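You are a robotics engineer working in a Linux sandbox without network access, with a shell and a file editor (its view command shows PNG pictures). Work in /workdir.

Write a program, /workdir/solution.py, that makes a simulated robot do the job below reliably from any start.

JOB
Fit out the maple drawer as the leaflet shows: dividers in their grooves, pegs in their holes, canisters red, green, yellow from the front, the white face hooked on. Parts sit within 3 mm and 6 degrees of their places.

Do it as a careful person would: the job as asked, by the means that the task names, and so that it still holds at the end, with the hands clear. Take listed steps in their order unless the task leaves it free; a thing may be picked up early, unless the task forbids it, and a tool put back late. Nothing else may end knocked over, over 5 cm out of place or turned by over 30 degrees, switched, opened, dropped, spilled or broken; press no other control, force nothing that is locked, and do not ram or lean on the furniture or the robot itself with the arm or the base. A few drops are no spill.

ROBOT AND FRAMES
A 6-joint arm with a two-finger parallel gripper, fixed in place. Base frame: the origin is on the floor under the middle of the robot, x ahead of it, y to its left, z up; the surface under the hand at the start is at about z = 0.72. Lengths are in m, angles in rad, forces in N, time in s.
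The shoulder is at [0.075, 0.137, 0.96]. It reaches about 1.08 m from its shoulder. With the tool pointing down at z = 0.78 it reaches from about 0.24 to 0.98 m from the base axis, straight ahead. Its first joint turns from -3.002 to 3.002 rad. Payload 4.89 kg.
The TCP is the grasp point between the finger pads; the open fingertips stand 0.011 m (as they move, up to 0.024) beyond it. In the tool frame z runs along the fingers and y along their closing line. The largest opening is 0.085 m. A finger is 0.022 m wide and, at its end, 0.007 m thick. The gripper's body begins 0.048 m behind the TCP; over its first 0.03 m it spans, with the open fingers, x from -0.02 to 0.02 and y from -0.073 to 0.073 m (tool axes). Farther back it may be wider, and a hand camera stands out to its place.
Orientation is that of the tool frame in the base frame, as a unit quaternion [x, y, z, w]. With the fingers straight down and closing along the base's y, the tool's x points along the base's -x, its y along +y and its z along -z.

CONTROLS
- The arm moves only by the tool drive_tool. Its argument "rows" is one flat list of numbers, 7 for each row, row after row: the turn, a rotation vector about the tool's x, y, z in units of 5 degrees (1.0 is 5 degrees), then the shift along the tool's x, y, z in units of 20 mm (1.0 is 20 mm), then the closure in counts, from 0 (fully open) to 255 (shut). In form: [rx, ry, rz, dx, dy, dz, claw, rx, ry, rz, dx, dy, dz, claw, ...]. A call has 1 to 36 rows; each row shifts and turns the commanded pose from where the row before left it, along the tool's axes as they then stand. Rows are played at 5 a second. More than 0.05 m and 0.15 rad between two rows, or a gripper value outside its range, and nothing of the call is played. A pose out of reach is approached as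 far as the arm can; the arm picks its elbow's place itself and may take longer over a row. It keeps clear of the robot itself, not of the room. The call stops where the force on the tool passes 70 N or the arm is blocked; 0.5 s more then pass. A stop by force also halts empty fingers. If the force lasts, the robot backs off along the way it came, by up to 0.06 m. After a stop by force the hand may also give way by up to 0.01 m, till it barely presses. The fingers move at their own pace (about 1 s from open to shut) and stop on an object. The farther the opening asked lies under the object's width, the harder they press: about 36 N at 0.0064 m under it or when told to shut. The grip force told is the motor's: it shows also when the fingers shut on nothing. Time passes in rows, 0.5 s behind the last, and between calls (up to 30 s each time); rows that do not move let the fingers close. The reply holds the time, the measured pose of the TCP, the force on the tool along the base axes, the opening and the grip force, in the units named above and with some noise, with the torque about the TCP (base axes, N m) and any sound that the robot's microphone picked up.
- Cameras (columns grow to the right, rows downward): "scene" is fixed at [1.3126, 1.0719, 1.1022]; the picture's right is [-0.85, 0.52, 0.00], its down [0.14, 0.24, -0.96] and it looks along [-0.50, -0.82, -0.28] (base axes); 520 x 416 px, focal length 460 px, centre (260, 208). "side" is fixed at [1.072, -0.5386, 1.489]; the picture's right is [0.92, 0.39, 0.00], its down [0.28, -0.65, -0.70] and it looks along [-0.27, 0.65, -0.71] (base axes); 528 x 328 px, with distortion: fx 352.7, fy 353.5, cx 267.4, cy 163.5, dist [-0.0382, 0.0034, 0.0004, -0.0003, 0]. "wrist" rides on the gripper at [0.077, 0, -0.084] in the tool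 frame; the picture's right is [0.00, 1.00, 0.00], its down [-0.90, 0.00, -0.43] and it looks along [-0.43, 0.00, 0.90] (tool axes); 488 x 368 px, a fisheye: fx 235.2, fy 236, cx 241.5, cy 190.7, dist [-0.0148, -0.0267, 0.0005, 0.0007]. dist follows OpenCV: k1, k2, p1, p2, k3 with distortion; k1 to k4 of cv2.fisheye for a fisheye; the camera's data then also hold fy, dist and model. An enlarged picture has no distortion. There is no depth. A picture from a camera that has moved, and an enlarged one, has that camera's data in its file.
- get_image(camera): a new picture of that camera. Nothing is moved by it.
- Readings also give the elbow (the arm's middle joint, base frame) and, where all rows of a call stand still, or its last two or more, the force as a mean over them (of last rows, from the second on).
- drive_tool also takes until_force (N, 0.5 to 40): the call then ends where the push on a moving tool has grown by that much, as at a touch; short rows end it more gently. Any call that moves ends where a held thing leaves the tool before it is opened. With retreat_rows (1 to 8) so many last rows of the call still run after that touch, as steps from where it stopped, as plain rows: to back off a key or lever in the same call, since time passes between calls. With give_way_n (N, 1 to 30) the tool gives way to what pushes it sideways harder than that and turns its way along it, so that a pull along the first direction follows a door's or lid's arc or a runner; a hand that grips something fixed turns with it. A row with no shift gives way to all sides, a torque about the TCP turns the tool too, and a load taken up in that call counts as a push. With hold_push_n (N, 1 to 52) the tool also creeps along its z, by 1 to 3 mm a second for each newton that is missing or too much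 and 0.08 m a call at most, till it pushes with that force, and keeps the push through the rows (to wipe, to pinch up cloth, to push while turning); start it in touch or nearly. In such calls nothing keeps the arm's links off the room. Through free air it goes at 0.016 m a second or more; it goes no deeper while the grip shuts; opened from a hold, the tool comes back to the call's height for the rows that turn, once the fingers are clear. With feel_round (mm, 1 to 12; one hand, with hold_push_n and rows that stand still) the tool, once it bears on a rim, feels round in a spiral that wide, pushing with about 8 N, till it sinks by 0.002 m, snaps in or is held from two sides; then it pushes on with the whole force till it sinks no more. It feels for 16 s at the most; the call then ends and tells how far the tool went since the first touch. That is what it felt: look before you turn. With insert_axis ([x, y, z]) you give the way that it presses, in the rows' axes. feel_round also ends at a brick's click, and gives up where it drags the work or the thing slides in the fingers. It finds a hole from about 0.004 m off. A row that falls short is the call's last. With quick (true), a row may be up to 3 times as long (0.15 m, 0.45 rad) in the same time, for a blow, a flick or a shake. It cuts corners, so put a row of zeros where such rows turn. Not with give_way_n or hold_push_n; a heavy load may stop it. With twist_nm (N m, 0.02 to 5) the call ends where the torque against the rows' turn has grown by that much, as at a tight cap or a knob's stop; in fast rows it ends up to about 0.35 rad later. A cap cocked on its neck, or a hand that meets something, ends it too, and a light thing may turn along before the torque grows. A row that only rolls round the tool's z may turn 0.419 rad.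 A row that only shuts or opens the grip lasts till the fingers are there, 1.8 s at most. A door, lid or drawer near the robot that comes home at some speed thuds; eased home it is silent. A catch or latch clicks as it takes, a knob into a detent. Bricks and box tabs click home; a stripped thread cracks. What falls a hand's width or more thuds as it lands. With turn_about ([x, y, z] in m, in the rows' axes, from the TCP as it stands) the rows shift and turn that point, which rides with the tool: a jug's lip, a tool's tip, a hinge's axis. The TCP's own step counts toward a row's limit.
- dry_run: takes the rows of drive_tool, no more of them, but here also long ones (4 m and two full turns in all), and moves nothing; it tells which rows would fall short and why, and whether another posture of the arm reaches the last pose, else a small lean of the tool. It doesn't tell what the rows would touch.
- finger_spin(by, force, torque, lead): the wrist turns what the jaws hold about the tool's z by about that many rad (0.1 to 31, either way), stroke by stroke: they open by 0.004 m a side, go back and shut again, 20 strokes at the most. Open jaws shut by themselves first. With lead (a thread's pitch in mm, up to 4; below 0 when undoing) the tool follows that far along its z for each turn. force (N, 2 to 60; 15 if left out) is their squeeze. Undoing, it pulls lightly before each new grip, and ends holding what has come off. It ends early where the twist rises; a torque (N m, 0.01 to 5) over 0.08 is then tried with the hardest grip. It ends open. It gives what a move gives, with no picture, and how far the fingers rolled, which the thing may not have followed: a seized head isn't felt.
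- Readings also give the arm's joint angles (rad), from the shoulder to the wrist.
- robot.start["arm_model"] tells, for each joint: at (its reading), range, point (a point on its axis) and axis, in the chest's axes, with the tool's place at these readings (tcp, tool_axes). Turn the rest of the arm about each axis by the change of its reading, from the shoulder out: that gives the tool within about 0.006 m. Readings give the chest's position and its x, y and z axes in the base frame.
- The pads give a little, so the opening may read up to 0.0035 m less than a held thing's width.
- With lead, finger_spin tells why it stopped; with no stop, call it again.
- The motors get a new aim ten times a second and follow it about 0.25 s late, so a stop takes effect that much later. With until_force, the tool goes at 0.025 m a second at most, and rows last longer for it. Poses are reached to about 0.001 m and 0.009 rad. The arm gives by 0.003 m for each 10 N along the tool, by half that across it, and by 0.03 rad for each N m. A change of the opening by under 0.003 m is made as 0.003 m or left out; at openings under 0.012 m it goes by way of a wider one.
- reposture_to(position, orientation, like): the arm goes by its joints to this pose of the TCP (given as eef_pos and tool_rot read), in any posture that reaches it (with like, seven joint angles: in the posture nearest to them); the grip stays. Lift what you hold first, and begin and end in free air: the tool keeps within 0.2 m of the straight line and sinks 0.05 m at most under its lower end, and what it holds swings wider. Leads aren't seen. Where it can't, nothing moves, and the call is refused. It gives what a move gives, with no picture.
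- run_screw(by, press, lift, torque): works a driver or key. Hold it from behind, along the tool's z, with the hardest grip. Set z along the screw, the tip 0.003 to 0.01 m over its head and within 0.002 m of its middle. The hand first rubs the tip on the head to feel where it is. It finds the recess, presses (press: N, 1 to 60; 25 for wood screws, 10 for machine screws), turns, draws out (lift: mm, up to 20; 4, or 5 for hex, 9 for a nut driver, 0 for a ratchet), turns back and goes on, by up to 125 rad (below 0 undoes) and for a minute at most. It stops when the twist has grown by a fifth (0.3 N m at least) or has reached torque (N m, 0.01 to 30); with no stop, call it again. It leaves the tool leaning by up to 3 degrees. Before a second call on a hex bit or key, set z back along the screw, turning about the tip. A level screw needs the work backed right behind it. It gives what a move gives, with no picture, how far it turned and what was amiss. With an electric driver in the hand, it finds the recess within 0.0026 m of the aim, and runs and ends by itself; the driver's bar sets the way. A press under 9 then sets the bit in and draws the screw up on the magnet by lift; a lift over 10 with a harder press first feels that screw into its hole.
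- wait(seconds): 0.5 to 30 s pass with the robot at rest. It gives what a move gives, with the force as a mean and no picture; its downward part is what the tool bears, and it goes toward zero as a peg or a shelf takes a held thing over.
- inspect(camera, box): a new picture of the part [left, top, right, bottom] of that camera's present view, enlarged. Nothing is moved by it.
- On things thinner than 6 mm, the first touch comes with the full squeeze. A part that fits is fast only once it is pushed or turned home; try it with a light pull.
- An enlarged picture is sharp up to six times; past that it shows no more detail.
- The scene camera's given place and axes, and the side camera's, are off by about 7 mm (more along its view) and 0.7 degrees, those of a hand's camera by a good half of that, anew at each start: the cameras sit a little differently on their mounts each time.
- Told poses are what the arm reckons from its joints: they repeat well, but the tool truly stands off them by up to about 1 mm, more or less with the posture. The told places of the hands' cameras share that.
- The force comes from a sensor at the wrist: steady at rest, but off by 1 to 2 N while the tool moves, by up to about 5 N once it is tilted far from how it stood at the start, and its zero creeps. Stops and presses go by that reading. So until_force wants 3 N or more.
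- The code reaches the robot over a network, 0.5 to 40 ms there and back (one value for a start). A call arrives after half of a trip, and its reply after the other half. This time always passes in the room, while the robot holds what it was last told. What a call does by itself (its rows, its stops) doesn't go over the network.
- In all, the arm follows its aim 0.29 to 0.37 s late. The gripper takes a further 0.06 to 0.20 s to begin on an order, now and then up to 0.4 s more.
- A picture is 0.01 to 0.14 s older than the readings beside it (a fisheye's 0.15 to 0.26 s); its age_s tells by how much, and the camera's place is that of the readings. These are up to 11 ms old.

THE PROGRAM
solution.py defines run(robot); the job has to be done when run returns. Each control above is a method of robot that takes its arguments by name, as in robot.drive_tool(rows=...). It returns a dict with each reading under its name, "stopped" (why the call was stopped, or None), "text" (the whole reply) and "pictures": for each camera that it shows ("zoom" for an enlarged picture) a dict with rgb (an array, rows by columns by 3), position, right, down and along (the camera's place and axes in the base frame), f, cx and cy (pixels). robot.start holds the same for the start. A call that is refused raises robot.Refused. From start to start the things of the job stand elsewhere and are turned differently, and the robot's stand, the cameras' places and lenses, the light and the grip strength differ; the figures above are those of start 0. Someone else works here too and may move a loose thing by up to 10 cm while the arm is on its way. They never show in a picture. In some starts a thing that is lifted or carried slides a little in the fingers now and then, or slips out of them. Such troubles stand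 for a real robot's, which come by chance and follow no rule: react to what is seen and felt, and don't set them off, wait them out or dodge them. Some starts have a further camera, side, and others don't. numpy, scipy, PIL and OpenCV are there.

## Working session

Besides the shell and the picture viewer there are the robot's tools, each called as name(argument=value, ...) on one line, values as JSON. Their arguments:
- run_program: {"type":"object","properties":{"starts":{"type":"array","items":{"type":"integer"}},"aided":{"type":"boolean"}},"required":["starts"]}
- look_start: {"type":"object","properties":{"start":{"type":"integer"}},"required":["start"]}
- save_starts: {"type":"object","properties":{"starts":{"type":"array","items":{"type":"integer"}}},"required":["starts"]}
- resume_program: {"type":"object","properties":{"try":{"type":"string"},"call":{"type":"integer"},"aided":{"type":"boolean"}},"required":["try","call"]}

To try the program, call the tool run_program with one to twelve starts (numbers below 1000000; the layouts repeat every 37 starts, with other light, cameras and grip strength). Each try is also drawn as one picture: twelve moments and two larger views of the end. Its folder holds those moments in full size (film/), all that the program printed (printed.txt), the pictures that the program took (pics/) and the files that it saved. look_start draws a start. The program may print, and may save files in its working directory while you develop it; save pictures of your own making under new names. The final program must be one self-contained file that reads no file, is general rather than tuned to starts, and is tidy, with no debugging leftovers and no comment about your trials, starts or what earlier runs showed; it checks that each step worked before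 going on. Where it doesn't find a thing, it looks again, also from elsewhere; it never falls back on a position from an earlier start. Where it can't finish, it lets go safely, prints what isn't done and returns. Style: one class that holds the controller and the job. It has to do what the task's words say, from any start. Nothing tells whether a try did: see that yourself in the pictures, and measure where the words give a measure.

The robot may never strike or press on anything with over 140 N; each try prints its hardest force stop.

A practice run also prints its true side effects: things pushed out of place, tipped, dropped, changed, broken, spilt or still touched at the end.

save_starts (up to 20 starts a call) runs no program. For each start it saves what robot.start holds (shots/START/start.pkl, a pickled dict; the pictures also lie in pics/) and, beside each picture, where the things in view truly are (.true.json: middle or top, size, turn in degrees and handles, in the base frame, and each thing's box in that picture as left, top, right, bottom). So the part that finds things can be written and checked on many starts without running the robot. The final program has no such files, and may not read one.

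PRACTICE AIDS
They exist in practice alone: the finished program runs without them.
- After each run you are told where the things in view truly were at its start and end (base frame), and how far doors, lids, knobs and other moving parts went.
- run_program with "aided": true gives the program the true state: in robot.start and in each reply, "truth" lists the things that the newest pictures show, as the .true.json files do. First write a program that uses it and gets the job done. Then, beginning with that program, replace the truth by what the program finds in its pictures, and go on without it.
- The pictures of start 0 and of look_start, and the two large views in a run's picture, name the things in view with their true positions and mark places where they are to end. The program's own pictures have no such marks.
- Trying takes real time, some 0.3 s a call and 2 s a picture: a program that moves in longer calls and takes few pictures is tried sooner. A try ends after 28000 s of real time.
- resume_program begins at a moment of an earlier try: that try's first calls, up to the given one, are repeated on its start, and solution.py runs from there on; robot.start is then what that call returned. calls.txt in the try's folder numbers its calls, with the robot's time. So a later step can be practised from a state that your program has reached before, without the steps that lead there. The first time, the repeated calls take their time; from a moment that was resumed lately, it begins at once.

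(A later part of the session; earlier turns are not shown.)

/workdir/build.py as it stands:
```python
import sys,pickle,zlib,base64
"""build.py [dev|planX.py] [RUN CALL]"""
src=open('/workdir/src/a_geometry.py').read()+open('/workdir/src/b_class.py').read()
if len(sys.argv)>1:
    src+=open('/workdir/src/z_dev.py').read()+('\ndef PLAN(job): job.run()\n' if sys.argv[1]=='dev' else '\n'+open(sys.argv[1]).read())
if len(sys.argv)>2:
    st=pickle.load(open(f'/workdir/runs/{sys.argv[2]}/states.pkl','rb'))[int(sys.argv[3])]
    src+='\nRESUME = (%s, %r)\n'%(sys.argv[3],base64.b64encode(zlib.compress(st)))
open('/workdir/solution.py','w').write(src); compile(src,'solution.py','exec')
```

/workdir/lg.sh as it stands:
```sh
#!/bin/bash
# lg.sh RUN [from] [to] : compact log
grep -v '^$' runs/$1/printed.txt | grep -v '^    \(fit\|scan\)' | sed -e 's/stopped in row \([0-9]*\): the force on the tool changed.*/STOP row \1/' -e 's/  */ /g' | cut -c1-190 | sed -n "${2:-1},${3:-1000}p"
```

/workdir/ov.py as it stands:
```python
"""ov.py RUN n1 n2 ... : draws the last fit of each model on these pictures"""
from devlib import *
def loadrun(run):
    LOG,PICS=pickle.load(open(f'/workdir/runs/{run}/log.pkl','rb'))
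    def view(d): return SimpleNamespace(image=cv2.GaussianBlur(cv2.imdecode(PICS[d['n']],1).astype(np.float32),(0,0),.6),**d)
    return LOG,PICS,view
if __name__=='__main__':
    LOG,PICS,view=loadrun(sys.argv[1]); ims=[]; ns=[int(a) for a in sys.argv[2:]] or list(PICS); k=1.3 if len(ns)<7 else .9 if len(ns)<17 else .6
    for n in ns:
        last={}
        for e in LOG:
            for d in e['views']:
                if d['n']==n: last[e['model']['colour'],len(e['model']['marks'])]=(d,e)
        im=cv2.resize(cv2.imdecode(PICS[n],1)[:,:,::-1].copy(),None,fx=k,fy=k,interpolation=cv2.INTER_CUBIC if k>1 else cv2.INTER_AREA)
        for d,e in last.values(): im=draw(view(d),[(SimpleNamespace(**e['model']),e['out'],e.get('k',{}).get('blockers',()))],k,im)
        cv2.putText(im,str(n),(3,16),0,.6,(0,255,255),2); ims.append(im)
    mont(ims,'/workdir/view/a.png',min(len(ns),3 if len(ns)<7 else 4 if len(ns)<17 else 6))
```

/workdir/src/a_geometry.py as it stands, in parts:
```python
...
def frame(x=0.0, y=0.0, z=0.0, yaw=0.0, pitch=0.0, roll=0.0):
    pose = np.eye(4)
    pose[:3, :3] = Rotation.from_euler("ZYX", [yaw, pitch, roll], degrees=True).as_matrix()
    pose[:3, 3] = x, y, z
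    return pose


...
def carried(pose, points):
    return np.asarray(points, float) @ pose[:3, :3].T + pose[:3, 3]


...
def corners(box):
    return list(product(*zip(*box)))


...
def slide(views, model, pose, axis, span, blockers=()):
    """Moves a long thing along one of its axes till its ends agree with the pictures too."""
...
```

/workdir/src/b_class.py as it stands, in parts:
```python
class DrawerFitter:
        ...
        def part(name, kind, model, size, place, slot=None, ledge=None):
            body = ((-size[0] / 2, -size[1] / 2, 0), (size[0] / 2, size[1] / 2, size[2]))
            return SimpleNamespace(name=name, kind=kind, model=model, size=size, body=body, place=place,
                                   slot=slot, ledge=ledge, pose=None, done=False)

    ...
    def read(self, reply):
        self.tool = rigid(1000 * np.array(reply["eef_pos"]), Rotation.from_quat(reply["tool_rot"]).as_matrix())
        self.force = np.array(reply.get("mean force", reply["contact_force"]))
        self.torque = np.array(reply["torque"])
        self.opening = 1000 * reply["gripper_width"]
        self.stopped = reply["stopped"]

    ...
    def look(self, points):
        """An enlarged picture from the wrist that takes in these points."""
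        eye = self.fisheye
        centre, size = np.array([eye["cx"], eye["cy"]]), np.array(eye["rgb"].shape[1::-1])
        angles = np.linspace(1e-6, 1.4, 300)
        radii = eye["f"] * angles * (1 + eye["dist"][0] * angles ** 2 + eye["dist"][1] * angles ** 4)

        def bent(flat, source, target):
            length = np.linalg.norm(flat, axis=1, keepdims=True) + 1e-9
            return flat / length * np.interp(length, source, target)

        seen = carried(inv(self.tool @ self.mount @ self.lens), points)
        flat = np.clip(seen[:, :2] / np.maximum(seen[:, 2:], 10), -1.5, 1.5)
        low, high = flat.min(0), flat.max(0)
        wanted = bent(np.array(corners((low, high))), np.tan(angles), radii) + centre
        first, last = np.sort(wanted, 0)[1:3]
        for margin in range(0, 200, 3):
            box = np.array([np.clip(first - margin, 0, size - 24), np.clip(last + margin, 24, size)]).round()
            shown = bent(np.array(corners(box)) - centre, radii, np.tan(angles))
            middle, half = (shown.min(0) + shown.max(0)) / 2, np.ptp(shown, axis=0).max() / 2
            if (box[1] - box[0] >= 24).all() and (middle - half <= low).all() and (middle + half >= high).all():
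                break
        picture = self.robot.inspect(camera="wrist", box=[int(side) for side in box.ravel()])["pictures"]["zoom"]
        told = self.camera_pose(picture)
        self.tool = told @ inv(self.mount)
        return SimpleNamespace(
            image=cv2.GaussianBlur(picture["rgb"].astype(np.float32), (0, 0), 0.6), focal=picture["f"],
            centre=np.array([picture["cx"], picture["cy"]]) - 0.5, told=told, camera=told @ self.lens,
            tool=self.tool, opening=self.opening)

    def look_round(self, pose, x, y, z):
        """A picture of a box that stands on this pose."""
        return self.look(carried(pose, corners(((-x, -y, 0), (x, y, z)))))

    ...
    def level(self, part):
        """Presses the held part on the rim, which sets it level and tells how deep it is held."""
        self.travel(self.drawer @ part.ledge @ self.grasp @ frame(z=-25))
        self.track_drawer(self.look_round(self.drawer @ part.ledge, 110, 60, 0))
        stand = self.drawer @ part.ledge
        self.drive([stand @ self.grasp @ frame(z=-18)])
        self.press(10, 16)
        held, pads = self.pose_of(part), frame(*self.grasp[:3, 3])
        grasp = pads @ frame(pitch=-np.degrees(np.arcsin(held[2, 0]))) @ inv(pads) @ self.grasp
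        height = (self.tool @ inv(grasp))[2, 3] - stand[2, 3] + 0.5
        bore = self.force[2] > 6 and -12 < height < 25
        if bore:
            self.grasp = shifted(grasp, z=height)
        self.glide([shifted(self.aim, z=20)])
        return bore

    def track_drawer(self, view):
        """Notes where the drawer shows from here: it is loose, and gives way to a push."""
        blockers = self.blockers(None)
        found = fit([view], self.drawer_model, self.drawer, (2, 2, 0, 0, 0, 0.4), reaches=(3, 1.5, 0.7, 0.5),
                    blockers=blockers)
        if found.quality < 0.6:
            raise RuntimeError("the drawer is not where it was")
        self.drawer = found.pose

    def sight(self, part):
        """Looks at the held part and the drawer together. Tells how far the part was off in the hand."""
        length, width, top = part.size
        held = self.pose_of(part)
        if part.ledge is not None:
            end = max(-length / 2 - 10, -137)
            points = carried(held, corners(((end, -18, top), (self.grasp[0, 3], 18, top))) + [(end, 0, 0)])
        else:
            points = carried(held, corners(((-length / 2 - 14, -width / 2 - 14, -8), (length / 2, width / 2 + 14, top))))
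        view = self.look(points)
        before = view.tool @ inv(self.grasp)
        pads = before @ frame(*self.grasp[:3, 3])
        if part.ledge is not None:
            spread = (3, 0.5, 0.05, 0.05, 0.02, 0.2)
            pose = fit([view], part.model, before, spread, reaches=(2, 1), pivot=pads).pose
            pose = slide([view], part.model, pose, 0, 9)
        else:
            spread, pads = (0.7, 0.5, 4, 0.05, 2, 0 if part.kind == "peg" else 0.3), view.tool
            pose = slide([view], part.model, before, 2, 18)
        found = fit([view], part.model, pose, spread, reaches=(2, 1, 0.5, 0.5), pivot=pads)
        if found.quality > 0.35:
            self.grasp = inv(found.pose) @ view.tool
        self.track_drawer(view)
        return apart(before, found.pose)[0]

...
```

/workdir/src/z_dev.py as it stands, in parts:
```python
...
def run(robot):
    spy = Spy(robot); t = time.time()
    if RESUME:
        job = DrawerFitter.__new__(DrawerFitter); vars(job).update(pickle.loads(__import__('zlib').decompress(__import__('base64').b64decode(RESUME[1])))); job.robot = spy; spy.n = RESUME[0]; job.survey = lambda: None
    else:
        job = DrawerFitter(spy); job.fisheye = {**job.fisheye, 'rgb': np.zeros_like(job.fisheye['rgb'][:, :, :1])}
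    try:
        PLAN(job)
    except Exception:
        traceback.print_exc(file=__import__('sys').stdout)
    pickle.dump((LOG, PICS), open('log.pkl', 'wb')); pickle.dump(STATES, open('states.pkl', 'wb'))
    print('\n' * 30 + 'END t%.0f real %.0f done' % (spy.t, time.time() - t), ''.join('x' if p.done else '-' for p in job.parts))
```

View /workdir/view/a.png

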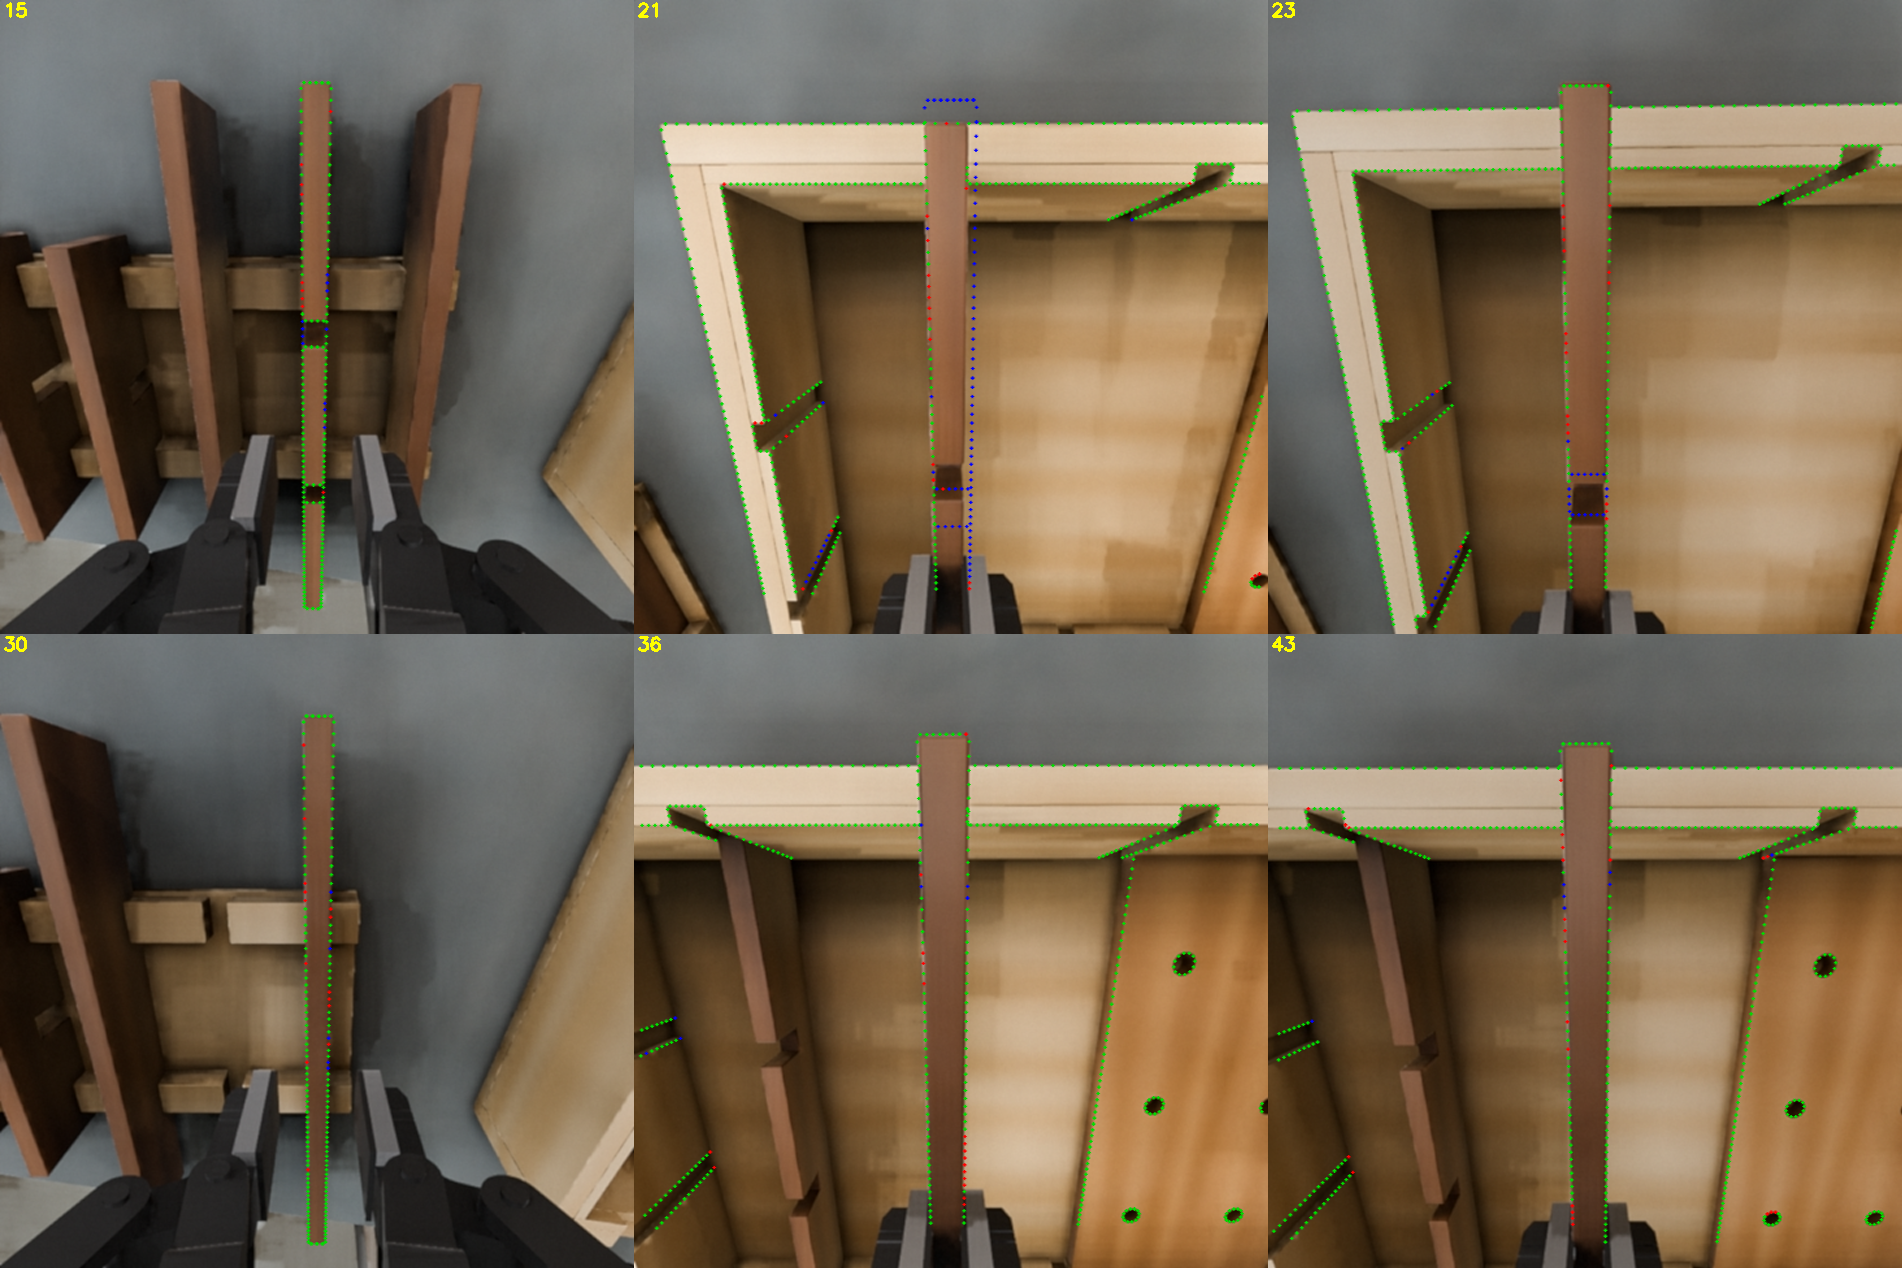

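```bash
cd /workdir && python3 ov.py 013_start18 122 124 130 91 86 50; grep -A3 -B1 'locate peg\|take peg' runs/013_start18/printed.txt | grep 'fit\|scan'; grep 'fit maple' runs/013_start18/printed.txt | tail -16 | cut -c1-140
```

```text
> fit_part peg 1 t193
    scan walnut 122 [0.67, 0.26, 0.25] (562.40 -245.67 720.02|-4.11 0.00 0.00)
    scan walnut 124 [0.49] (542.41 -190.35 725.22|-4.11 0.00 0.00)
    fit walnut [124] q0.91 (542.49 -189.19 725.27|-5.98 0.06 0.05) d (0.00 1.16 0.05|-1.87 0.06 0.05)
    fit maple [9] q0.98 (714.45 79.05 719.65|0.15 0.15 -0.10) d (0.69 0.30 -0.35|0.53 0.15 -0.10)
    fit maple [11] q0.98 (714.13 79.72 719.24|0.13 -0.03 0.28) d (-0.87 -0.27 -0.76|-0.23 -0.03 0.28)
    fit maple [4, 7, 9, 11] q0.97 (714.74 79.45 720.04|-0.07 0.01 0.01) d (-0.02 -0.05 0.04|0.05 0.01 0.01)
    fit maple [21] q1.00 (714.79 79.29 720.04|-0.08 0.01 0.01) d (0.05 -0.16 -0.00|-0.01 -0.00 0.00)
    fit maple [26] q1.00 (714.82 79.13 720.04|-0.07 0.01 0.01) d (0.03 -0.16 -0.00|0.02 -0.00 -0.00)
    fit maple [32] q0.63 (714.40 79.41 720.04|0.00 0.01 0.01) d (-0.41 0.28 0.00|0.07 -0.00 0.00)
    fit maple [37] q1.00 (714.60 79.59 720.04|-0.06 0.01 0.01) d (0.20 0.17 0.00|-0.06 0.00 -0.00)
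    fit maple [50] q0.98 (714.79 79.22 720.04|-0.04 0.01 0.01) d (0.19 -0.37 0.00|0.02 -0.00 0.00)
    fit maple [55] q0.92 (714.72 79.36 720.04|-0.07 0.01 0.01) d (-0.07 0.14 0.00|-0.03 -0.00 -0.00)
    fit maple [68] q1.00 (714.71 78.83 720.04|-0.02 0.01 0.01) d (-0.01 -0.53 -0.00|0.05 -0.00 0.00)
    fit maple [73] q0.99 (714.64 79.09 720.04|0.00 0.01 0.01) d (-0.07 0.26 0.00|0.03 -0.00 0.00)
    fit maple [86] q0.77 (715.42 79.00 720.04|-0.11 0.01 0.01) d (0.78 -0.09 0.00|-0.12 0.00 -0.00)
    fit maple [91] q0.99 (715.33 78.99 720.04|-0.09 0.01 0.01) d (-0.09 -0.01 0.00|0.03 0.00 0.00)
    fit maple [106] q0.63 (716.16 78.62 720.04|-0.28 0.01 0.01) d (0.82 -0.37 0.00|-0.20 -0.00 0.00)
    fit maple [111] q0.75 (715.36 79.13 720.04|-0.07 0.01 0.01) d (-0.80 0.51 -0.00|0.21 0.00 0.00)
    fit maple [130] q0.47 (714.23 78.86 720.04|-0.25 0.01 0.01) d (-1.12 -0.27 -0.00|-0.17 -0.00 0.00)
```

View /workdir/view/a.png

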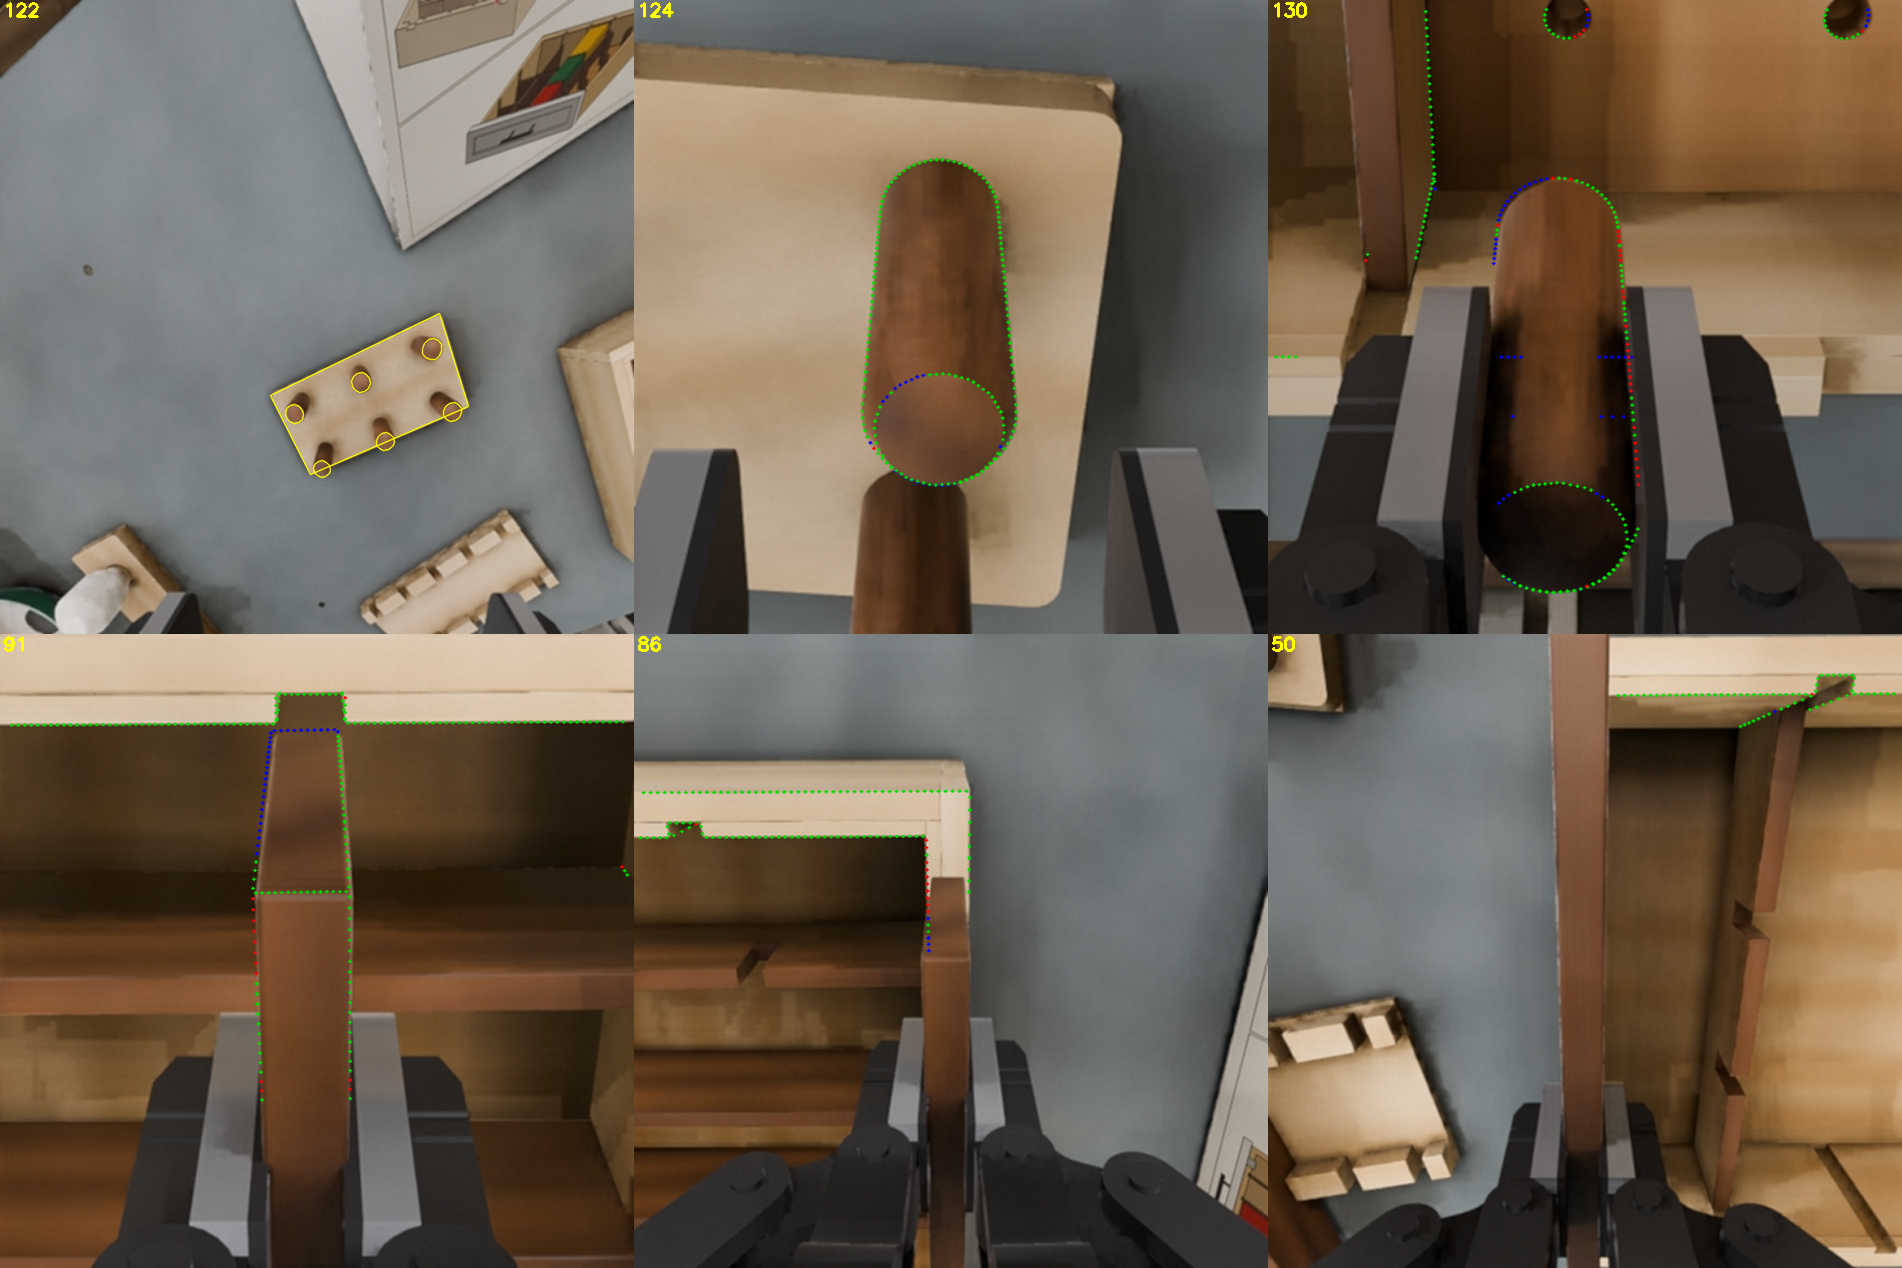

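```bash
cd /workdir && python3 - <<'E'
s=open('src/b_class.py').read()
s=s.replace("tool=self.tool, opening=self.opening)","tool=self.tool, opening=self.opening + (5 if self.held else 0))")
s=s.replace("self.track_drawer(self.look_round(self.drawer @ part.ledge, 110, 60, 0))","self.track_drawer()")
s=s.replace('''    def track_drawer(self, view):
        """Notes where the drawer shows from here: it is loose, and gives way to a push."""
''','''    def track_drawer(self):
        """Notes where the drawer shows from here: it is loose, and gives way to a push."""
        view = self.look(carried(self.tool, corners(((0, -115, 60), (150, 115, 60)))))
''')
s=s.replace("        self.track_drawer(view)\n","        self.track_drawer()\n")
s=s.replace("spread = (3, 0.5, 0.05, 0.05, 0.02, 0.2)","spread = (3, 0.5, 0.02, 0.01, 0.01, 0.02)")
s=s.replace("(0.7, 0.5, 4, 0.05, 2, 0 if part.kind == \"peg\" else 0.3)","(0.7, 0.5, 4, 0.03, 2, 0 if part.kind == \"peg\" else 0.05)")
s=s.replace("pose = slide([view], part.model, before, 2, 18)","pose = slide([view], part.model, before @ frame(z=-8), 2, 12)")
open('src/b_class.py','w').write(s)
E
python3 build.py dev 013_start18 120; sed -n 118,123p runs/013_start18/calls.txt | cut -c1-100
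```

```text
118 190.0 s drive_tool
119 191.4 s drive_tool
120 193.0 s drive_tool
121 197.3 s drive_tool
122 197.3 s inspect
123 199.6 s drive_tool
```

resume_program(try="013_start18", call=120, aided=true)

```text
start 18: the program ran to its end; ended at 193 s after 0 calls; force stops 0; side effects: none; picture: runs/014_start18/film.png
truly, at the start (base frame, m): long notched divider middle [0.79, -0.215, 0.748], turned 101.0 degrees; long plain divider middle [0.782, -0.176, 0.748], turned 101.0 degrees; long plain divider middle [0.798, -0.255, 0.748], turned 101.0 degrees; short notched divider middle [0.813, -0.333, 0.748], turned 101.0 degrees; short notched divider middle [0.805, -0.294, 0.748], turned 101.0 degrees; walnut cup peg middle [0.583, -0.302, 0.759], turned 86.0 degrees; walnut cup peg middle [0.535, -0.298, 0.759], turned 86.0 degrees; walnut cup peg middle [0.587, -0.247, 0.759], turned 86.0 degrees; walnut cup peg middle [0.539, -0.243, 0.759], turned 86.0 degrees; walnut cup peg middle [0.591, -0.192, 0.759], turned 86.0 degrees; walnut cup peg middle [0.543, -0.188, 0.759], turned 86.0 degrees; red canister middle [0.723, 0.454, 0.754], turned 137.0 degrees; green canister middle [0.614, 0.485, 0.754], turned -146.0 degrees; yellow canister middle [0.836, 0.493, 0.754], turned 136.0 degrees; white drawer face middle [0.732, 0.325, 0.771], turned 174.0 degrees; leaflet middle [0.374, 0.037, 0.853], turned 91.0 degrees
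truly, at the end (base frame, m): long notched divider middle [0.715, -0.013, 0.75], turned 90.0 degrees; long plain divider middle [0.715, 0.053, 0.75], turned 90.0 degrees; long plain divider middle [0.715, 0.116, 0.75], turned 90.0 degrees; short notched divider middle [0.749, -0.013, 0.75], turned 179.0 degrees; short notched divider middle [0.681, -0.013, 0.75], turned 179.0 degrees; walnut cup peg middle [0.583, -0.302, 0.759], turned 86.0 degrees; walnut cup peg middle [0.535, -0.298, 0.759], turned 86.0 degrees; walnut cup peg middle [0.587, -0.247, 0.759], turned 86.0 degrees; walnut cup peg middle [0.539, -0.243, 0.759], turned 86.0 degrees; walnut cup peg middle [0.591, -0.192, 0.759], turned 86.0 degrees; walnut cup peg middle [0.543, -0.188, 0.759], turned 86.0 degrees; red canister middle [0.723, 0.454, 0.754], turned 137.0 degrees; green canister middle [0.614, 0.485, 0.754], turned -146.0 degrees; yellow canister middle [0.836, 0.493, 0.754], turned 136.0 degrees; white drawer face middle [0.732, 0.325, 0.771], turned 174.0 degrees; maple drawer box middle [0.715, 0.08, 0.759], turned 90.0 degrees
Traceback (most recent call last):
  File "solution.py", line 1211, in run
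    PLAN(job)
    ~~~~^^^^^
  File "solution.py", line 1217, in PLAN
    def PLAN(job): job.run()
                   ~~~~~~~^^
  File "solution.py", line 1145, in run
    self.fit_part(part)
    ~~~~~~~~~~~~~^^^^^^
  File "solution.py", line 1188, in g
    STATES[self.robot.n] = pickle.dumps({k: v for k, v in vars(self).items() if k != 'robot'}); print('STATE', self.robot.n)
                           ~~~~~~~~~~~~^^^^^^^^^^^^^^^^^^^^^^^^^^^^^^^^^^^^^^^^^^^^^^^^^^^^^^^
AttributeError: Can't get local object 'run.<locals>.<lambda>'






























END t193 real 0 done xxxxx----------
```

```bash
cd /workdir && sed -i "s/; job.survey = lambda: None/; DrawerFitter.survey = lambda s: None/" src/z_dev.py && python3 build.py dev 013_start18 120
```

```text
(no output)
```

resume_program(try="013_start18", call=120, aided=true)

```text
start 18: the program ran to its end; ended at 390 s after 141 calls; force stops 0; side effects: td tin0 is still touched; picture: runs/015_start18/film.png
truly, at the start (base frame, m): long notched divider middle [0.79, -0.215, 0.748], turned 101.0 degrees; long plain divider middle [0.782, -0.176, 0.748], turned 101.0 degrees; long plain divider middle [0.798, -0.255, 0.748], turned 101.0 degrees; short notched divider middle [0.813, -0.333, 0.748], turned 101.0 degrees; short notched divider middle [0.805, -0.294, 0.748], turned 101.0 degrees; walnut cup peg middle [0.583, -0.302, 0.759], turned 86.0 degrees; walnut cup peg middle [0.535, -0.298, 0.759], turned 86.0 degrees; walnut cup peg middle [0.587, -0.247, 0.759], turned 86.0 degrees; walnut cup peg middle [0.539, -0.243, 0.759], turned 86.0 degrees; walnut cup peg middle [0.591, -0.192, 0.759], turned 86.0 degrees; walnut cup peg middle [0.543, -0.188, 0.759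], turned 86.0 degrees; red canister middle [0.723, 0.454, 0.754], turned 137.0 degrees; green canister middle [0.614, 0.485, 0.754], turned -146.0 degrees; yellow canister middle [0.836, 0.493, 0.754], turned 136.0 degrees; white drawer face middle [0.732, 0.325, 0.771], turned 174.0 degrees; leaflet middle [0.374, 0.037, 0.853], turned 91.0 degrees
truly, at the end (base frame, m): long notched divider middle [0.715, -0.013, 0.75], turned 90.0 degrees; long plain divider middle [0.715, 0.053, 0.75], turned 90.0 degrees; long plain divider middle [0.715, 0.116, 0.75], turned 90.0 degrees; short notched divider middle [0.749, -0.013, 0.75], turned 179.0 degrees; short notched divider middle [0.681, -0.013, 0.75], turned 179.0 degrees; walnut cup peg middle [0.653, 0.202, 0.763], turned 85.0 degrees; walnut cup peg middle [0.716, 0.148, 0.763], turned 85.0 degrees; walnut cup peg middle [0.654, 0.148, 0.763], turned 82.0 degrees; walnut cup peg middle [0.777, 0.203, 0.763], turned 84.0 degrees; walnut cup peg middle [0.716, 0.203, 0.763], turned 85.0 degrees; walnut cup peg middle [0.777, 0.149, 0.763], turned 85.0 degrees; red canister middle [0.782, 0.084, 0.853], turned 90.0 degrees; green canister middle [0.614, 0.485, 0.754], turned -146.0 degrees; yellow canister middle [0.836, 0.493, 0.754], turned 136.0 degrees; white drawer face middle [0.732, 0.325, 0.771], turned 174.0 degrees; maple drawer box middle [0.715, 0.08, 0.759], turned 90.0 degrees
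.00)
  grasp (2.07 1.02 77.40|-0.03 1.75 -0.00) drawer (714.30 79.37 720.04|-0.11 0.01 0.01) 0.0861334122386273 held (781.20 84.07 812.99|0.08 -0.61 0.11)
  TRUTH red canister [0.782, 0.085, 0.845] 90.0 2 [0.81, 0.88]
  #249 t368.8 3r [782.6  85.5 881. ] F [0.04, -0.39, -1.21] T [0.03, -0.02, -0.02] w52.0 
  #250 t370.4 5r [782.7  85.3 868.4] F [0.35, -0.8, -1.23] T [0.1, 0.07, -0.01] w52.0 
  #251 t372.4 7r [782.8  85.2 844.7] F [0.64, -0.16, -1.57] T [0.01, 0.1, 0.0] w52.0 
  #252 t375.2 11r until_force=14 [782.1  85.5 808. ] F [-4.95, -0.5, 11.12] T [0.07, -0.04, 0.01] w52.0 stopped in row 11: the force on the tool changed by as much as was ask
  #253 t378.0 11r [782.7  85.1 898.9] F [0.58, -0.32, -1.76] T [0.05, 0.11, -0.04] w52.0 
  #254 t379.2 3r [782.2  85.1 889.6] F [0.24, -0.47, -1.27] T [0.06, 0.03, -0.02] w52.0 
> sight red canister t379
    fit red [255] q0.62 (780.65 83.58 811.98|0.20 -0.28 -0.06) d (0.04 -0.00 -0.02|0.02 -0.05 0.00)
    fit maple [256] q0.94 (714.44 79.28 720.04|-0.13 0.01 0.01) d (0.15 -0.09 -0.00|-0.03 -0.00 0.00)
  grasp (2.10 1.02 77.42|-0.05 1.80 -0.01) drawer (714.44 79.28 720.04|-0.13 0.01 0.01) 0.04344608862694767 held (780.64 83.58 811.97|0.19 -0.28 -0.06)
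  TRUTH red canister [0.782, 0.085, 0.844] 90.0 2 [0.809, 0.879]
  #257 t380.6 3r [782.2  85.3 880.4] F [0.09, -0.24, -1.13] T [-0.03, 0.04, 0.0] w52.0 
  #258 t382.2 5r [783.1  84.4 868.5] F [0.06, -0.04, -1.2] T [0.01, 0.02, -0.01] w52.0 
  #259 t384.2 7r [782.7  84.7 844.3] F [0.33, -0.31, -1.09] T [0.07, 0.06, 0.0] w52.0 
  #260 t387.1 11r until_force=14 [782.1  84.8 807.9] F [-4.39, -0.59, 11.42] T [0.07, -0.04, -0.05] w52.0 
  #261 t389.9 11r [782.5  84.2 898.2] F [0.14, -0.66, -1.51] T [0.09, 0.04, -0.04] w52.0 
red canister: did not go in
Traceback (most recent call last):
  File "solution.py", line 1211, in run
    PLAN(job)
    ~~~~^^^^^
  File "solution.py", line 1217, in PLAN
    def PLAN(job): job.run()
                   ~~~~~~~^^
  File "solution.py", line 1145, in run
    self.fit_part(part)
    ~~~~~~~~~~~~~^^^^^^
  File "solution.py", line 1189, in g
    print('>', name, *[x.name for x in a if hasattr(x, 'name')], 't%.0f' % self.robot.t); r = f(self, *a, **k)
                                                                                              ~^^^^^^^^^^^^^^^
  File "solution.py", line 1136, in fit_part
    raise RuntimeError("did not go in")
RuntimeError: did not go in






























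END t390 real 397 done xxxxxxxxxxx----
```

```bash
cd /workdir && ./lg.sh 015_start18 1 250 | grep -v '^ #.* w\(32\|85\|24\|25\)\|^STATE\|^> \(fit_part\|put_in\|is_s\|let_go\|take\|sight\)' | cut -c1-150 | head -165; python3 ov.py 015_start18 $(grep 'fit red' runs/015_start18/printed.txt | grep -o '\[[0-9]*' | tr -d '[' | uniq | head -6)
```

```text
> locate peg 1 t193
 #121 t197.2 18r [ 569.3 -272. 1018.6] F [0.02, -0.06, 0.23] T [-0.02, 0.08, -0.02] w84.9 
 #127 t204.1 1r [ 542.3 -188.8 788.1] F [0.26, -0.35, 0.42] T [0.1, 0.03, 0.0] w16.1 
 #128 t205.6 4r [ 542.1 -188.8 823.3] F [-0.11, -0.17, -0.29] T [0.06, 0.01, -0.03] w16.1 
 grasp (0.04 0.00 62.88|4.11 0.00 0.00)
 #129 t209.0 14r [777. 148.3 875.1] F [0.35, 0.34, -0.28] T [0.02, -0.06, -0.01] w16.1 
 grasp (-0.95 0.90 63.41|4.11 -0.52 0.01) drawer (714.54 79.20 720.04|-0.13 0.01 0.01) 1.1689344800538874 held (777.39 146.90 811.64|-4.33 0.48 -0.25)
 TRUTH walnut cup peg [0.778, 0.148, 0.846] 85.0 0 [0.813, 0.879]
 #132 t210.6 4r [774.8 149. 809.6] F [0.61, -0.32, -0.13] T [0.05, 0.05, -0.01] w16.1 
 grasp (-1.05 0.89 63.49|4.11 -0.54 0.00) drawer (714.21 79.02 720.04|-0.15 0.01 0.01) 0.10989296747575515 held (775.82 148.05 746.12|-4.30 0.03 0.02)
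 TRUTH walnut cup peg [0.776, 0.149, 0.781] 85.0 1 [0.747, 0.814]
 #135 t212.4 5r [775. 149. 800.7] F [-0.12, -0.24, -0.07] T [0.05, -0.02, 0.0] w16.1 
 #136 t214.0 5r until_force=14 [775.3 148.9 792.2] F [-0.86, -0.22, 4.29] T [0.02, 0.07, -0.01] w16.1 
 #143 t224.7 1r [ 539.7 -244.9 788.1] F [-0.24, 0.23, 0.43] T [0.02, -0.06, 0.0] w16.1 
 #144 t226.1 4r [ 539.4 -244.5 822.7] F [-0.07, -0.11, -0.34] T [0.05, 0.02, -0.02] w16.1 
 grasp (1.29 0.09 62.75|4.11 0.00 0.00)
 #145 t230.2 17r [778.3 201.6 874. ] F [0.37, -0.03, -0.04] T [0.07, -0.01, -0.02] w16.1 
 grasp (0.43 1.19 63.63|4.11 -0.60 -0.02) drawer (714.25 78.98 720.04|-0.08 0.01 0.01) 1.4342899837256302 held (776.64 200.42 810.34|-4.32 0.74 0.32)
 TRUTH walnut cup peg [0.777, 0.201, 0.845] 85.0 1 [0.811, 0.878]
 #148 t231.7 4r [777.2 202.1 809.2] F [0.34, -0.37, -0.71] T [0.07, 0.05, 0.0] w16.1 
 grasp (0.31 1.13 63.70|4.11 -0.58 -0.06) drawer (714.34 78.89 720.04|-0.07 0.01 0.01) 0.18555824962505418 held (776.48 200.84 745.48|-4.33 0.25 0.18)
 TRUTH walnut cup peg [0.777, 0.202, 0.78] 85.0 1 [0.747, 0.813]
 #151 t233.5 5r [776.8 202.3 800.2] F [0.4, -0.34, -0.19] T [0.08, -0.02, 0.0] w16.1 
 #152 t235.2 5r until_force=14 [777. 202.5 792. ] F [-1.29, -0.48, 6.43] T [0.05, 0.14, -0.01] w16.1 
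 #159 t246.4 1r [ 535.1 -300.1 788.2] F [0.42, 0.21, 0.32] T [0.07, 0.06, 0.0] w16.1 
 #160 t247.8 4r [ 535.2 -300.2 823.2] F [-0.05, -0.32, 0.04] T [0.08, 0.02, -0.02] w16.1 
 grasp (0.91 0.07 63.07|4.11 0.00 0.00)
 #161 t251.7 16r [715.9 148. 873.9] F [0.59, 0.25, -0.4] T [0.04, 0.03, -0.01] w16.1 
 grasp (-0.16 1.10 63.61|4.11 -0.38 -0.03) drawer (714.17 78.92 720.04|-0.13 0.01 0.01) 1.334721461586904 held (715.10 146.78 810.16|-4.28 0.57 0.06)
 TRUTH walnut cup peg [0.716, 0.148, 0.845] 85.0 0 [0.811, 0.878]
 #164 t253.3 4r [714.9 148.1 809.5] F [0.51, -0.5, -0.31] T [0.05, 0.04, 0.0] w16.1 
 grasp (-0.16 1.10 63.61|4.11 -0.38 -0.03) drawer (714.46 79.16 720.04|-0.11 0.01 0.01) 0.4897796955544628 held (714.95 147.01 745.86|-4.28 0.11 -0.13
 TRUTH walnut cup peg [0.715, 0.148, 0.78] 85.0 1 [0.747, 0.814]
 #167 t255.0 5r [715. 148.3 799.9] F [0.4, -0.3, 0.01] T [0.08, 0.07, -0.01] w16.1 
 #168 t256.7 5r until_force=14 [715.1 148.2 792. ] F [-0.86, 0.02, 5.1] T [0.04, 0.11, -0.01] w16.1 
 #175 t266.9 1r [ 591.1 -194. 787.7] F [0.34, 0.51, 0.54] T [0.01, 0.04, 0.0] w16.1 
 #176 t268.3 4r [ 591.1 -194.3 823.1] F [-0.46, -0.18, -0.1] T [0.03, -0.03, -0.02] w16.1 
 grasp (0.88 0.06 62.51|4.11 0.00 0.00)
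 #177 t271.8 14r [715.8 202. 873.9] F [0.38, 0.29, -0.21] T [0.08, 0.02, 0.0] w16.1 
 grasp (0.05 1.15 63.45|4.11 -0.45 -0.02) drawer (714.60 79.29 720.04|0.02 0.01 0.01) 1.4747171555664282 held (715.16 201.06 810.65|-4.29 0.55 0.18)
 TRUTH walnut cup peg [0.716, 0.202, 0.845] 85.0 1 [0.812, 0.878]
 #180 t273.4 4r [715.2 203.1 809.3] F [0.86, -0.48, -0.43] T [0.07, 0.09, 0.0] w16.1 
 grasp (0.12 1.03 63.24|4.11 -0.30 -0.12) drawer (714.50 79.03 720.04|-0.10 0.01 0.01) 0.3209467122209255 held (715.22 202.01 746.16|-4.29 -0.05 0.10)
 TRUTH walnut cup peg [0.715, 0.203, 0.78] 85.0 1 [0.747, 0.814]
 #183 t275.2 5r [715.3 203. 800.2] F [0.44, -0.04, -0.02] T [0.03, 0.03, -0.01] w16.1 
 #184 t276.8 5r until_force=14 [715.4 202.9 791.6] F [-0.73, 0.04, 6.67] T [0.17, 0.14, -0.01] w16.1 
 #191 t287.6 1r [ 586.4 -250.4 788.4] F [0.36, -0.04, 0.37] T [0.02, 0.03, -0.01] w16.1 
 #192 t289.1 4r [ 586.6 -250.3 822.9] F [-0.07, -0.17, -0.19] T [0.03, 0.03, -0.01] w15.6 
 grasp (0.46 0.03 63.53|4.11 0.00 0.00)
 #193 t292.6 14r [653.6 148.2 876.1] F [0.2, 0.45, 0.33] T [0.02, 0.02, -0.02] w15.6 
 grasp (0.46 0.03 63.53|4.11 0.00 0.00) drawer (714.85 79.10 720.04|-0.12 0.01 0.01) 1.3418358342919072 held (652.87 148.18 812.64|-4.26 0.05 0.14)
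 TRUTH walnut cup peg [0.654, 0.148, 0.847] 82.0 0 [0.813, 0.88]
 #196 t294.2 4r [653.8 148.1 809.1] F [0.74, -0.15, -0.12] T [0.06, 0.07, 0.0] w15.6 
 grasp (0.46 0.03 63.53|4.11 0.00 0.00) drawer (714.71 79.37 720.04|-0.04 0.01 0.01) 1.2887691777257657 held (653.17 148.20 745.89|-4.26 -0.01 -0.12)
 TRUTH walnut cup peg [0.654, 0.148, 0.78] 82.0 0 [0.747, 0.813]
 #199 t296.0 5r [653. 148.2 801.6] F [-1.15, -0.47, 1.9] T [0.07, 0.08, 0.0] w15.6 
> wiggle t296
 #200 t300.6 20r [653.1 148.4 801. ] F [-1.08, 0.55, -0.32] T [0.01, 0.13, -0.02] w15.6 
 #201 t302.0 4r [653. 148.2 799.9] F [-0.35, 0.2, 0.29] T [0.0, 0.1, -0.02] w15.6 
 #202 t303.4 4r until_force=14 [653.2 148.4 792.3] F [-3.21, 0.41, 7.24] T [0.13, 0.11, -0.02] w15.6 
 #209 t314.1 1r [ 582.3 -306. 788.3] F [-0.04, -0.84, 0.08] T [0.15, 0.0, -0.01] w16.1 
 #210 t315.5 4r [ 582.2 -305.8 823.3] F [-0.5, -0.06, -0.24] T [0.01, -0.07, -0.04] w16.1 
 grasp (0.65 0.05 63.27|4.11 0.00 0.00)
 #211 t319.6 17r [652.8 203.2 875.5] F [0.53, 0.14, -0.61] T [0.08, 0.05, -0.03] w16.1 
 grasp (-0.09 1.11 63.85|4.11 -0.48 -0.03) drawer (714.78 79.31 720.04|-0.22 0.01 0.01) 1.2330925216734807 held (652.35 201.69 811.84|-4.25 0.49 -0.07
 TRUTH walnut cup peg [0.653, 0.203, 0.846] 85.0 0 [0.813, 0.879]
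 #214 t321.2 4r [653.2 203.6 810. ] F [0.14, -0.68, -0.44] T [0.12, -0.02, -0.02] w16.1 
 grasp (-0.09 0.99 63.84|4.11 -0.51 -0.13) drawer (714.65 78.98 720.04|-0.08 0.01 0.01) 0.22511731067270394 held (653.07 202.60 746.21|-4.27 -0.01 0.2
 TRUTH walnut cup peg [0.653, 0.203, 0.78] 85.0 1 [0.747, 0.814]
 #217 t323.0 5r [652.7 202.5 801.2] F [-0.14, -0.2, 0.04] T [0.03, -0.04, 0.0] w16.1 
 #218 t324.6 5r until_force=14 [652.9 202.6 792.3] F [-1.14, -0.4, 4.65] T [0.04, 0.08, 0.0] w16.1 
> locate red canister t328
 #221 t329.9 9r [ 677.3 412.7 1017.8] F [0.28, -0.02, 0.32] T [0.12, 0.08, -0.02] w84.9 
 #224 t333.5 7r [722.1 454. 837.6] F [0.43, -0.21, -0.75] T [0.07, 0.03, -0.01] w71.5 
 #226 t334.6 2r [722.7 452.7 824.2] F [0.3, -0.1, 0.5] T [0.02, 0.05, -0.01] w71.5 
 #227 t336.6 7r until_force=5 [722.8 452.4 792.4] F [0.0, -0.6, -0.3] T [0.09, 0.01, -0.01] w71.5 
 #228 t338.6 1r [722.7 452.4 792.7] F [0.2, -0.81, -0.1] T [0.13, 0.04, 0.0] w52.0 
 #229 t340.0 4r [722.8 452.6 812.9] F [0.1, -0.1, -1.64] T [0.03, -0.02, -0.03] w52.0 
 grasp (-0.29 0.00 71.61|0.00 0.00 0.00)
 #230 t343.8 15r [781. 83.7 883.3] F [0.34, -0.27, -1.5] T [0.03, 0.02, -0.02] w52.0 
 grasp (1.06 0.98 77.14|-0.01 0.76 -0.00) drawer (714.43 79.65 720.04|-0.11 0.01 0.01) 5.639170109406567 held (781.14 82.93 806.04|0.16 -0.81 0.07)
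 TRUTH red canister [0.782, 0.084, 0.838] 90.0 0 [0.804, 0.872]
 #233 t345.2 3r [782.1 85.9 879.9] F [0.24, -0.56, -1.25] T [0.09, 0.04, -0.02] w52.0 
 #234 t346.8 5r [781.3 85.3 868.1] F [0.39, -0.53, -1.27] T [0.07, 0.08, -0.01] w52.0 
 #235 t348.8 7r [781.8 86.1 844.4] F [0.26, -0.22, -1.33] T [0.04, 0.02, 0.0] w52.0 
 #236 t351.6 11r until_force=14 [781.8 85.7 807.4] F [-4.06, -0.1, 10.24] T [0.07, -0.11, -0.03] w52.0 
 #237 t354.4 11r [782.7 85.4 898.9] F [-0.27, -0.51, -1.53] T [0.09, -0.01, -0.04] w52.0 
 #238 t355.7 3r [781.9 85.9 888.7] F [0.21, -0.39, -1.4] T [0.08, 0.01, -0.02] w52.0 
 grasp (1.74 1.01 77.47|-0.01 1.47 -0.00) drawer (714.44 79.54 720.04|-0.11 0.01 0.01) 0.4365404268243963 held (780.82 84.81 811.35|-0.32 -0.50 0.05)
 TRUTH red canister [0.782, 0.086, 0.844] 90.0 1 [0.809, 0.879]
 #241 t357.1 3r [782.9 85.5 879.9] F [0.13, -0.59, -1.33] T [0.09, 0.03, -0.01] w52.0 
 #242 t358.7 5r [782.9 85.4 868.5] F [0.37, -0.55, -1.23] T [0.09, 0.05, -0.02] w52.0 
 #243 t360.7 7r [783. 85. 843.8] F [-0.45, -0.31, -1.2] T [0.03, 0.0, -0.03] w52.0 
 #244 t363.4 11r until_force=14 [782. 85.6 807.9] F [-7.12, 0.52, 11.47] T [0.11, -0.02, -0.02] w52.0 STOP row 11
 #245 t366.2 11r [782.8 85.2 898.7] F [-0.13, -0.4, -1.62] T [0.06, 0.0, -0.03] w52.0 
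 #246 t367.4 3r [782.7 85.1 890.4] F [-0.12, 0.03, -1.36] T [-0.01, -0.03, -0.01] w52.0 
 grasp (2.07 1.02 77.40|-0.03 1.75 -0.00) drawer (714.30 79.37 720.04|-0.11 0.01 0.01) 0.0861334122386273 held (781.20 84.07 812.99|0.08 -0.61 0.11)
 TRUTH red canister [0.782, 0.085, 0.845] 90.0 2 [0.81, 0.88]
 #249 t368.8 3r [782.6 85.5 881. ] F [0.04, -0.39, -1.21] T [0.03, -0.02, -0.02] w52.0 
 #250 t370.4 5r [782.7 85.3 868.4] F [0.35, -0.8, -1.23] T [0.1, 0.07, -0.01] w52.0 
 #251 t372.4 7r [782.8 85.2 844.7] F [0.64, -0.16, -1.57] T [0.01, 0.1, 0.0] w52.0 
 #252 t375.2 11r until_force=14 [782.1 85.5 808. ] F [-4.95, -0.5, 11.12] T [0.07, -0.04, 0.01] w52.0 STOP row 11
 #253 t378.0 11r [782.7 85.1 898.9] F [0.58, -0.32, -1.76] T [0.05, 0.11, -0.04] w52.0 
 #254 t379.2 3r [782.2 85.1 889.6] F [0.24, -0.47, -1.27] T [0.06, 0.03, -0.02] w52.0 
 grasp (2.10 1.02 77.42|-0.05 1.80 -0.01) drawer (714.44 79.28 720.04|-0.13 0.01 0.01) 0.04344608862694767 held (780.64 83.58 811.97|0.19 -0.28 -0.06)
 TRUTH red canister [0.782, 0.085, 0.844] 90.0 2 [0.809, 0.879]
 #257 t380.6 3r [782.2 85.3 880.4] F [0.09, -0.24, -1.13] T [-0.03, 0.04, 0.0] w52.0 
 #258 t382.2 5r [783.1 84.4 868.5] F [0.06, -0.04, -1.2] T [0.01, 0.02, -0.01] w52.0 
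 #259 t384.2 7r [782.7 84.7 844.3] F [0.33, -0.31, -1.09] T [0.07, 0.06, 0.0] w52.0 
 #260 t387.1 11r until_force=14 [782.1 84.8 807.9] F [-4.39, -0.59, 11.42] T [0.07, -0.04, -0.05] w52.0 
 #261 t389.9 11r [782.5 84.2 898.2] F [0.14, -0.66, -1.51] T [0.09, 0.04, -0.04] w52.0 
red canister: did not go in
Traceback (most recent call last):
 File "solution.py", line 1211, in run
 PLAN(job)
 ~~~~^^^^^
 File "solution.py", line 1217, in PLAN
 def PLAN(job): job.run()
 ~~~~~~~^^
 File "solution.py", line 1145, in run
 self.fit_part(part)
 ~~~~~~~~~~~~~^^^^^^
 File "solution.py", line 1189, in g
 print('>', name, *[x.name for x in a if hasattr(x, 'name')], 't%.0f' % self.robot.t); r = f(self, *a, **k)
 ~^^^^^^^^^^^^^^^
 File "solution.py", line 1136, in fit_part
 raise RuntimeError("did not go in")
RuntimeError: did not go in
END t390 real 397 done xxxxxxxxxxx----
```

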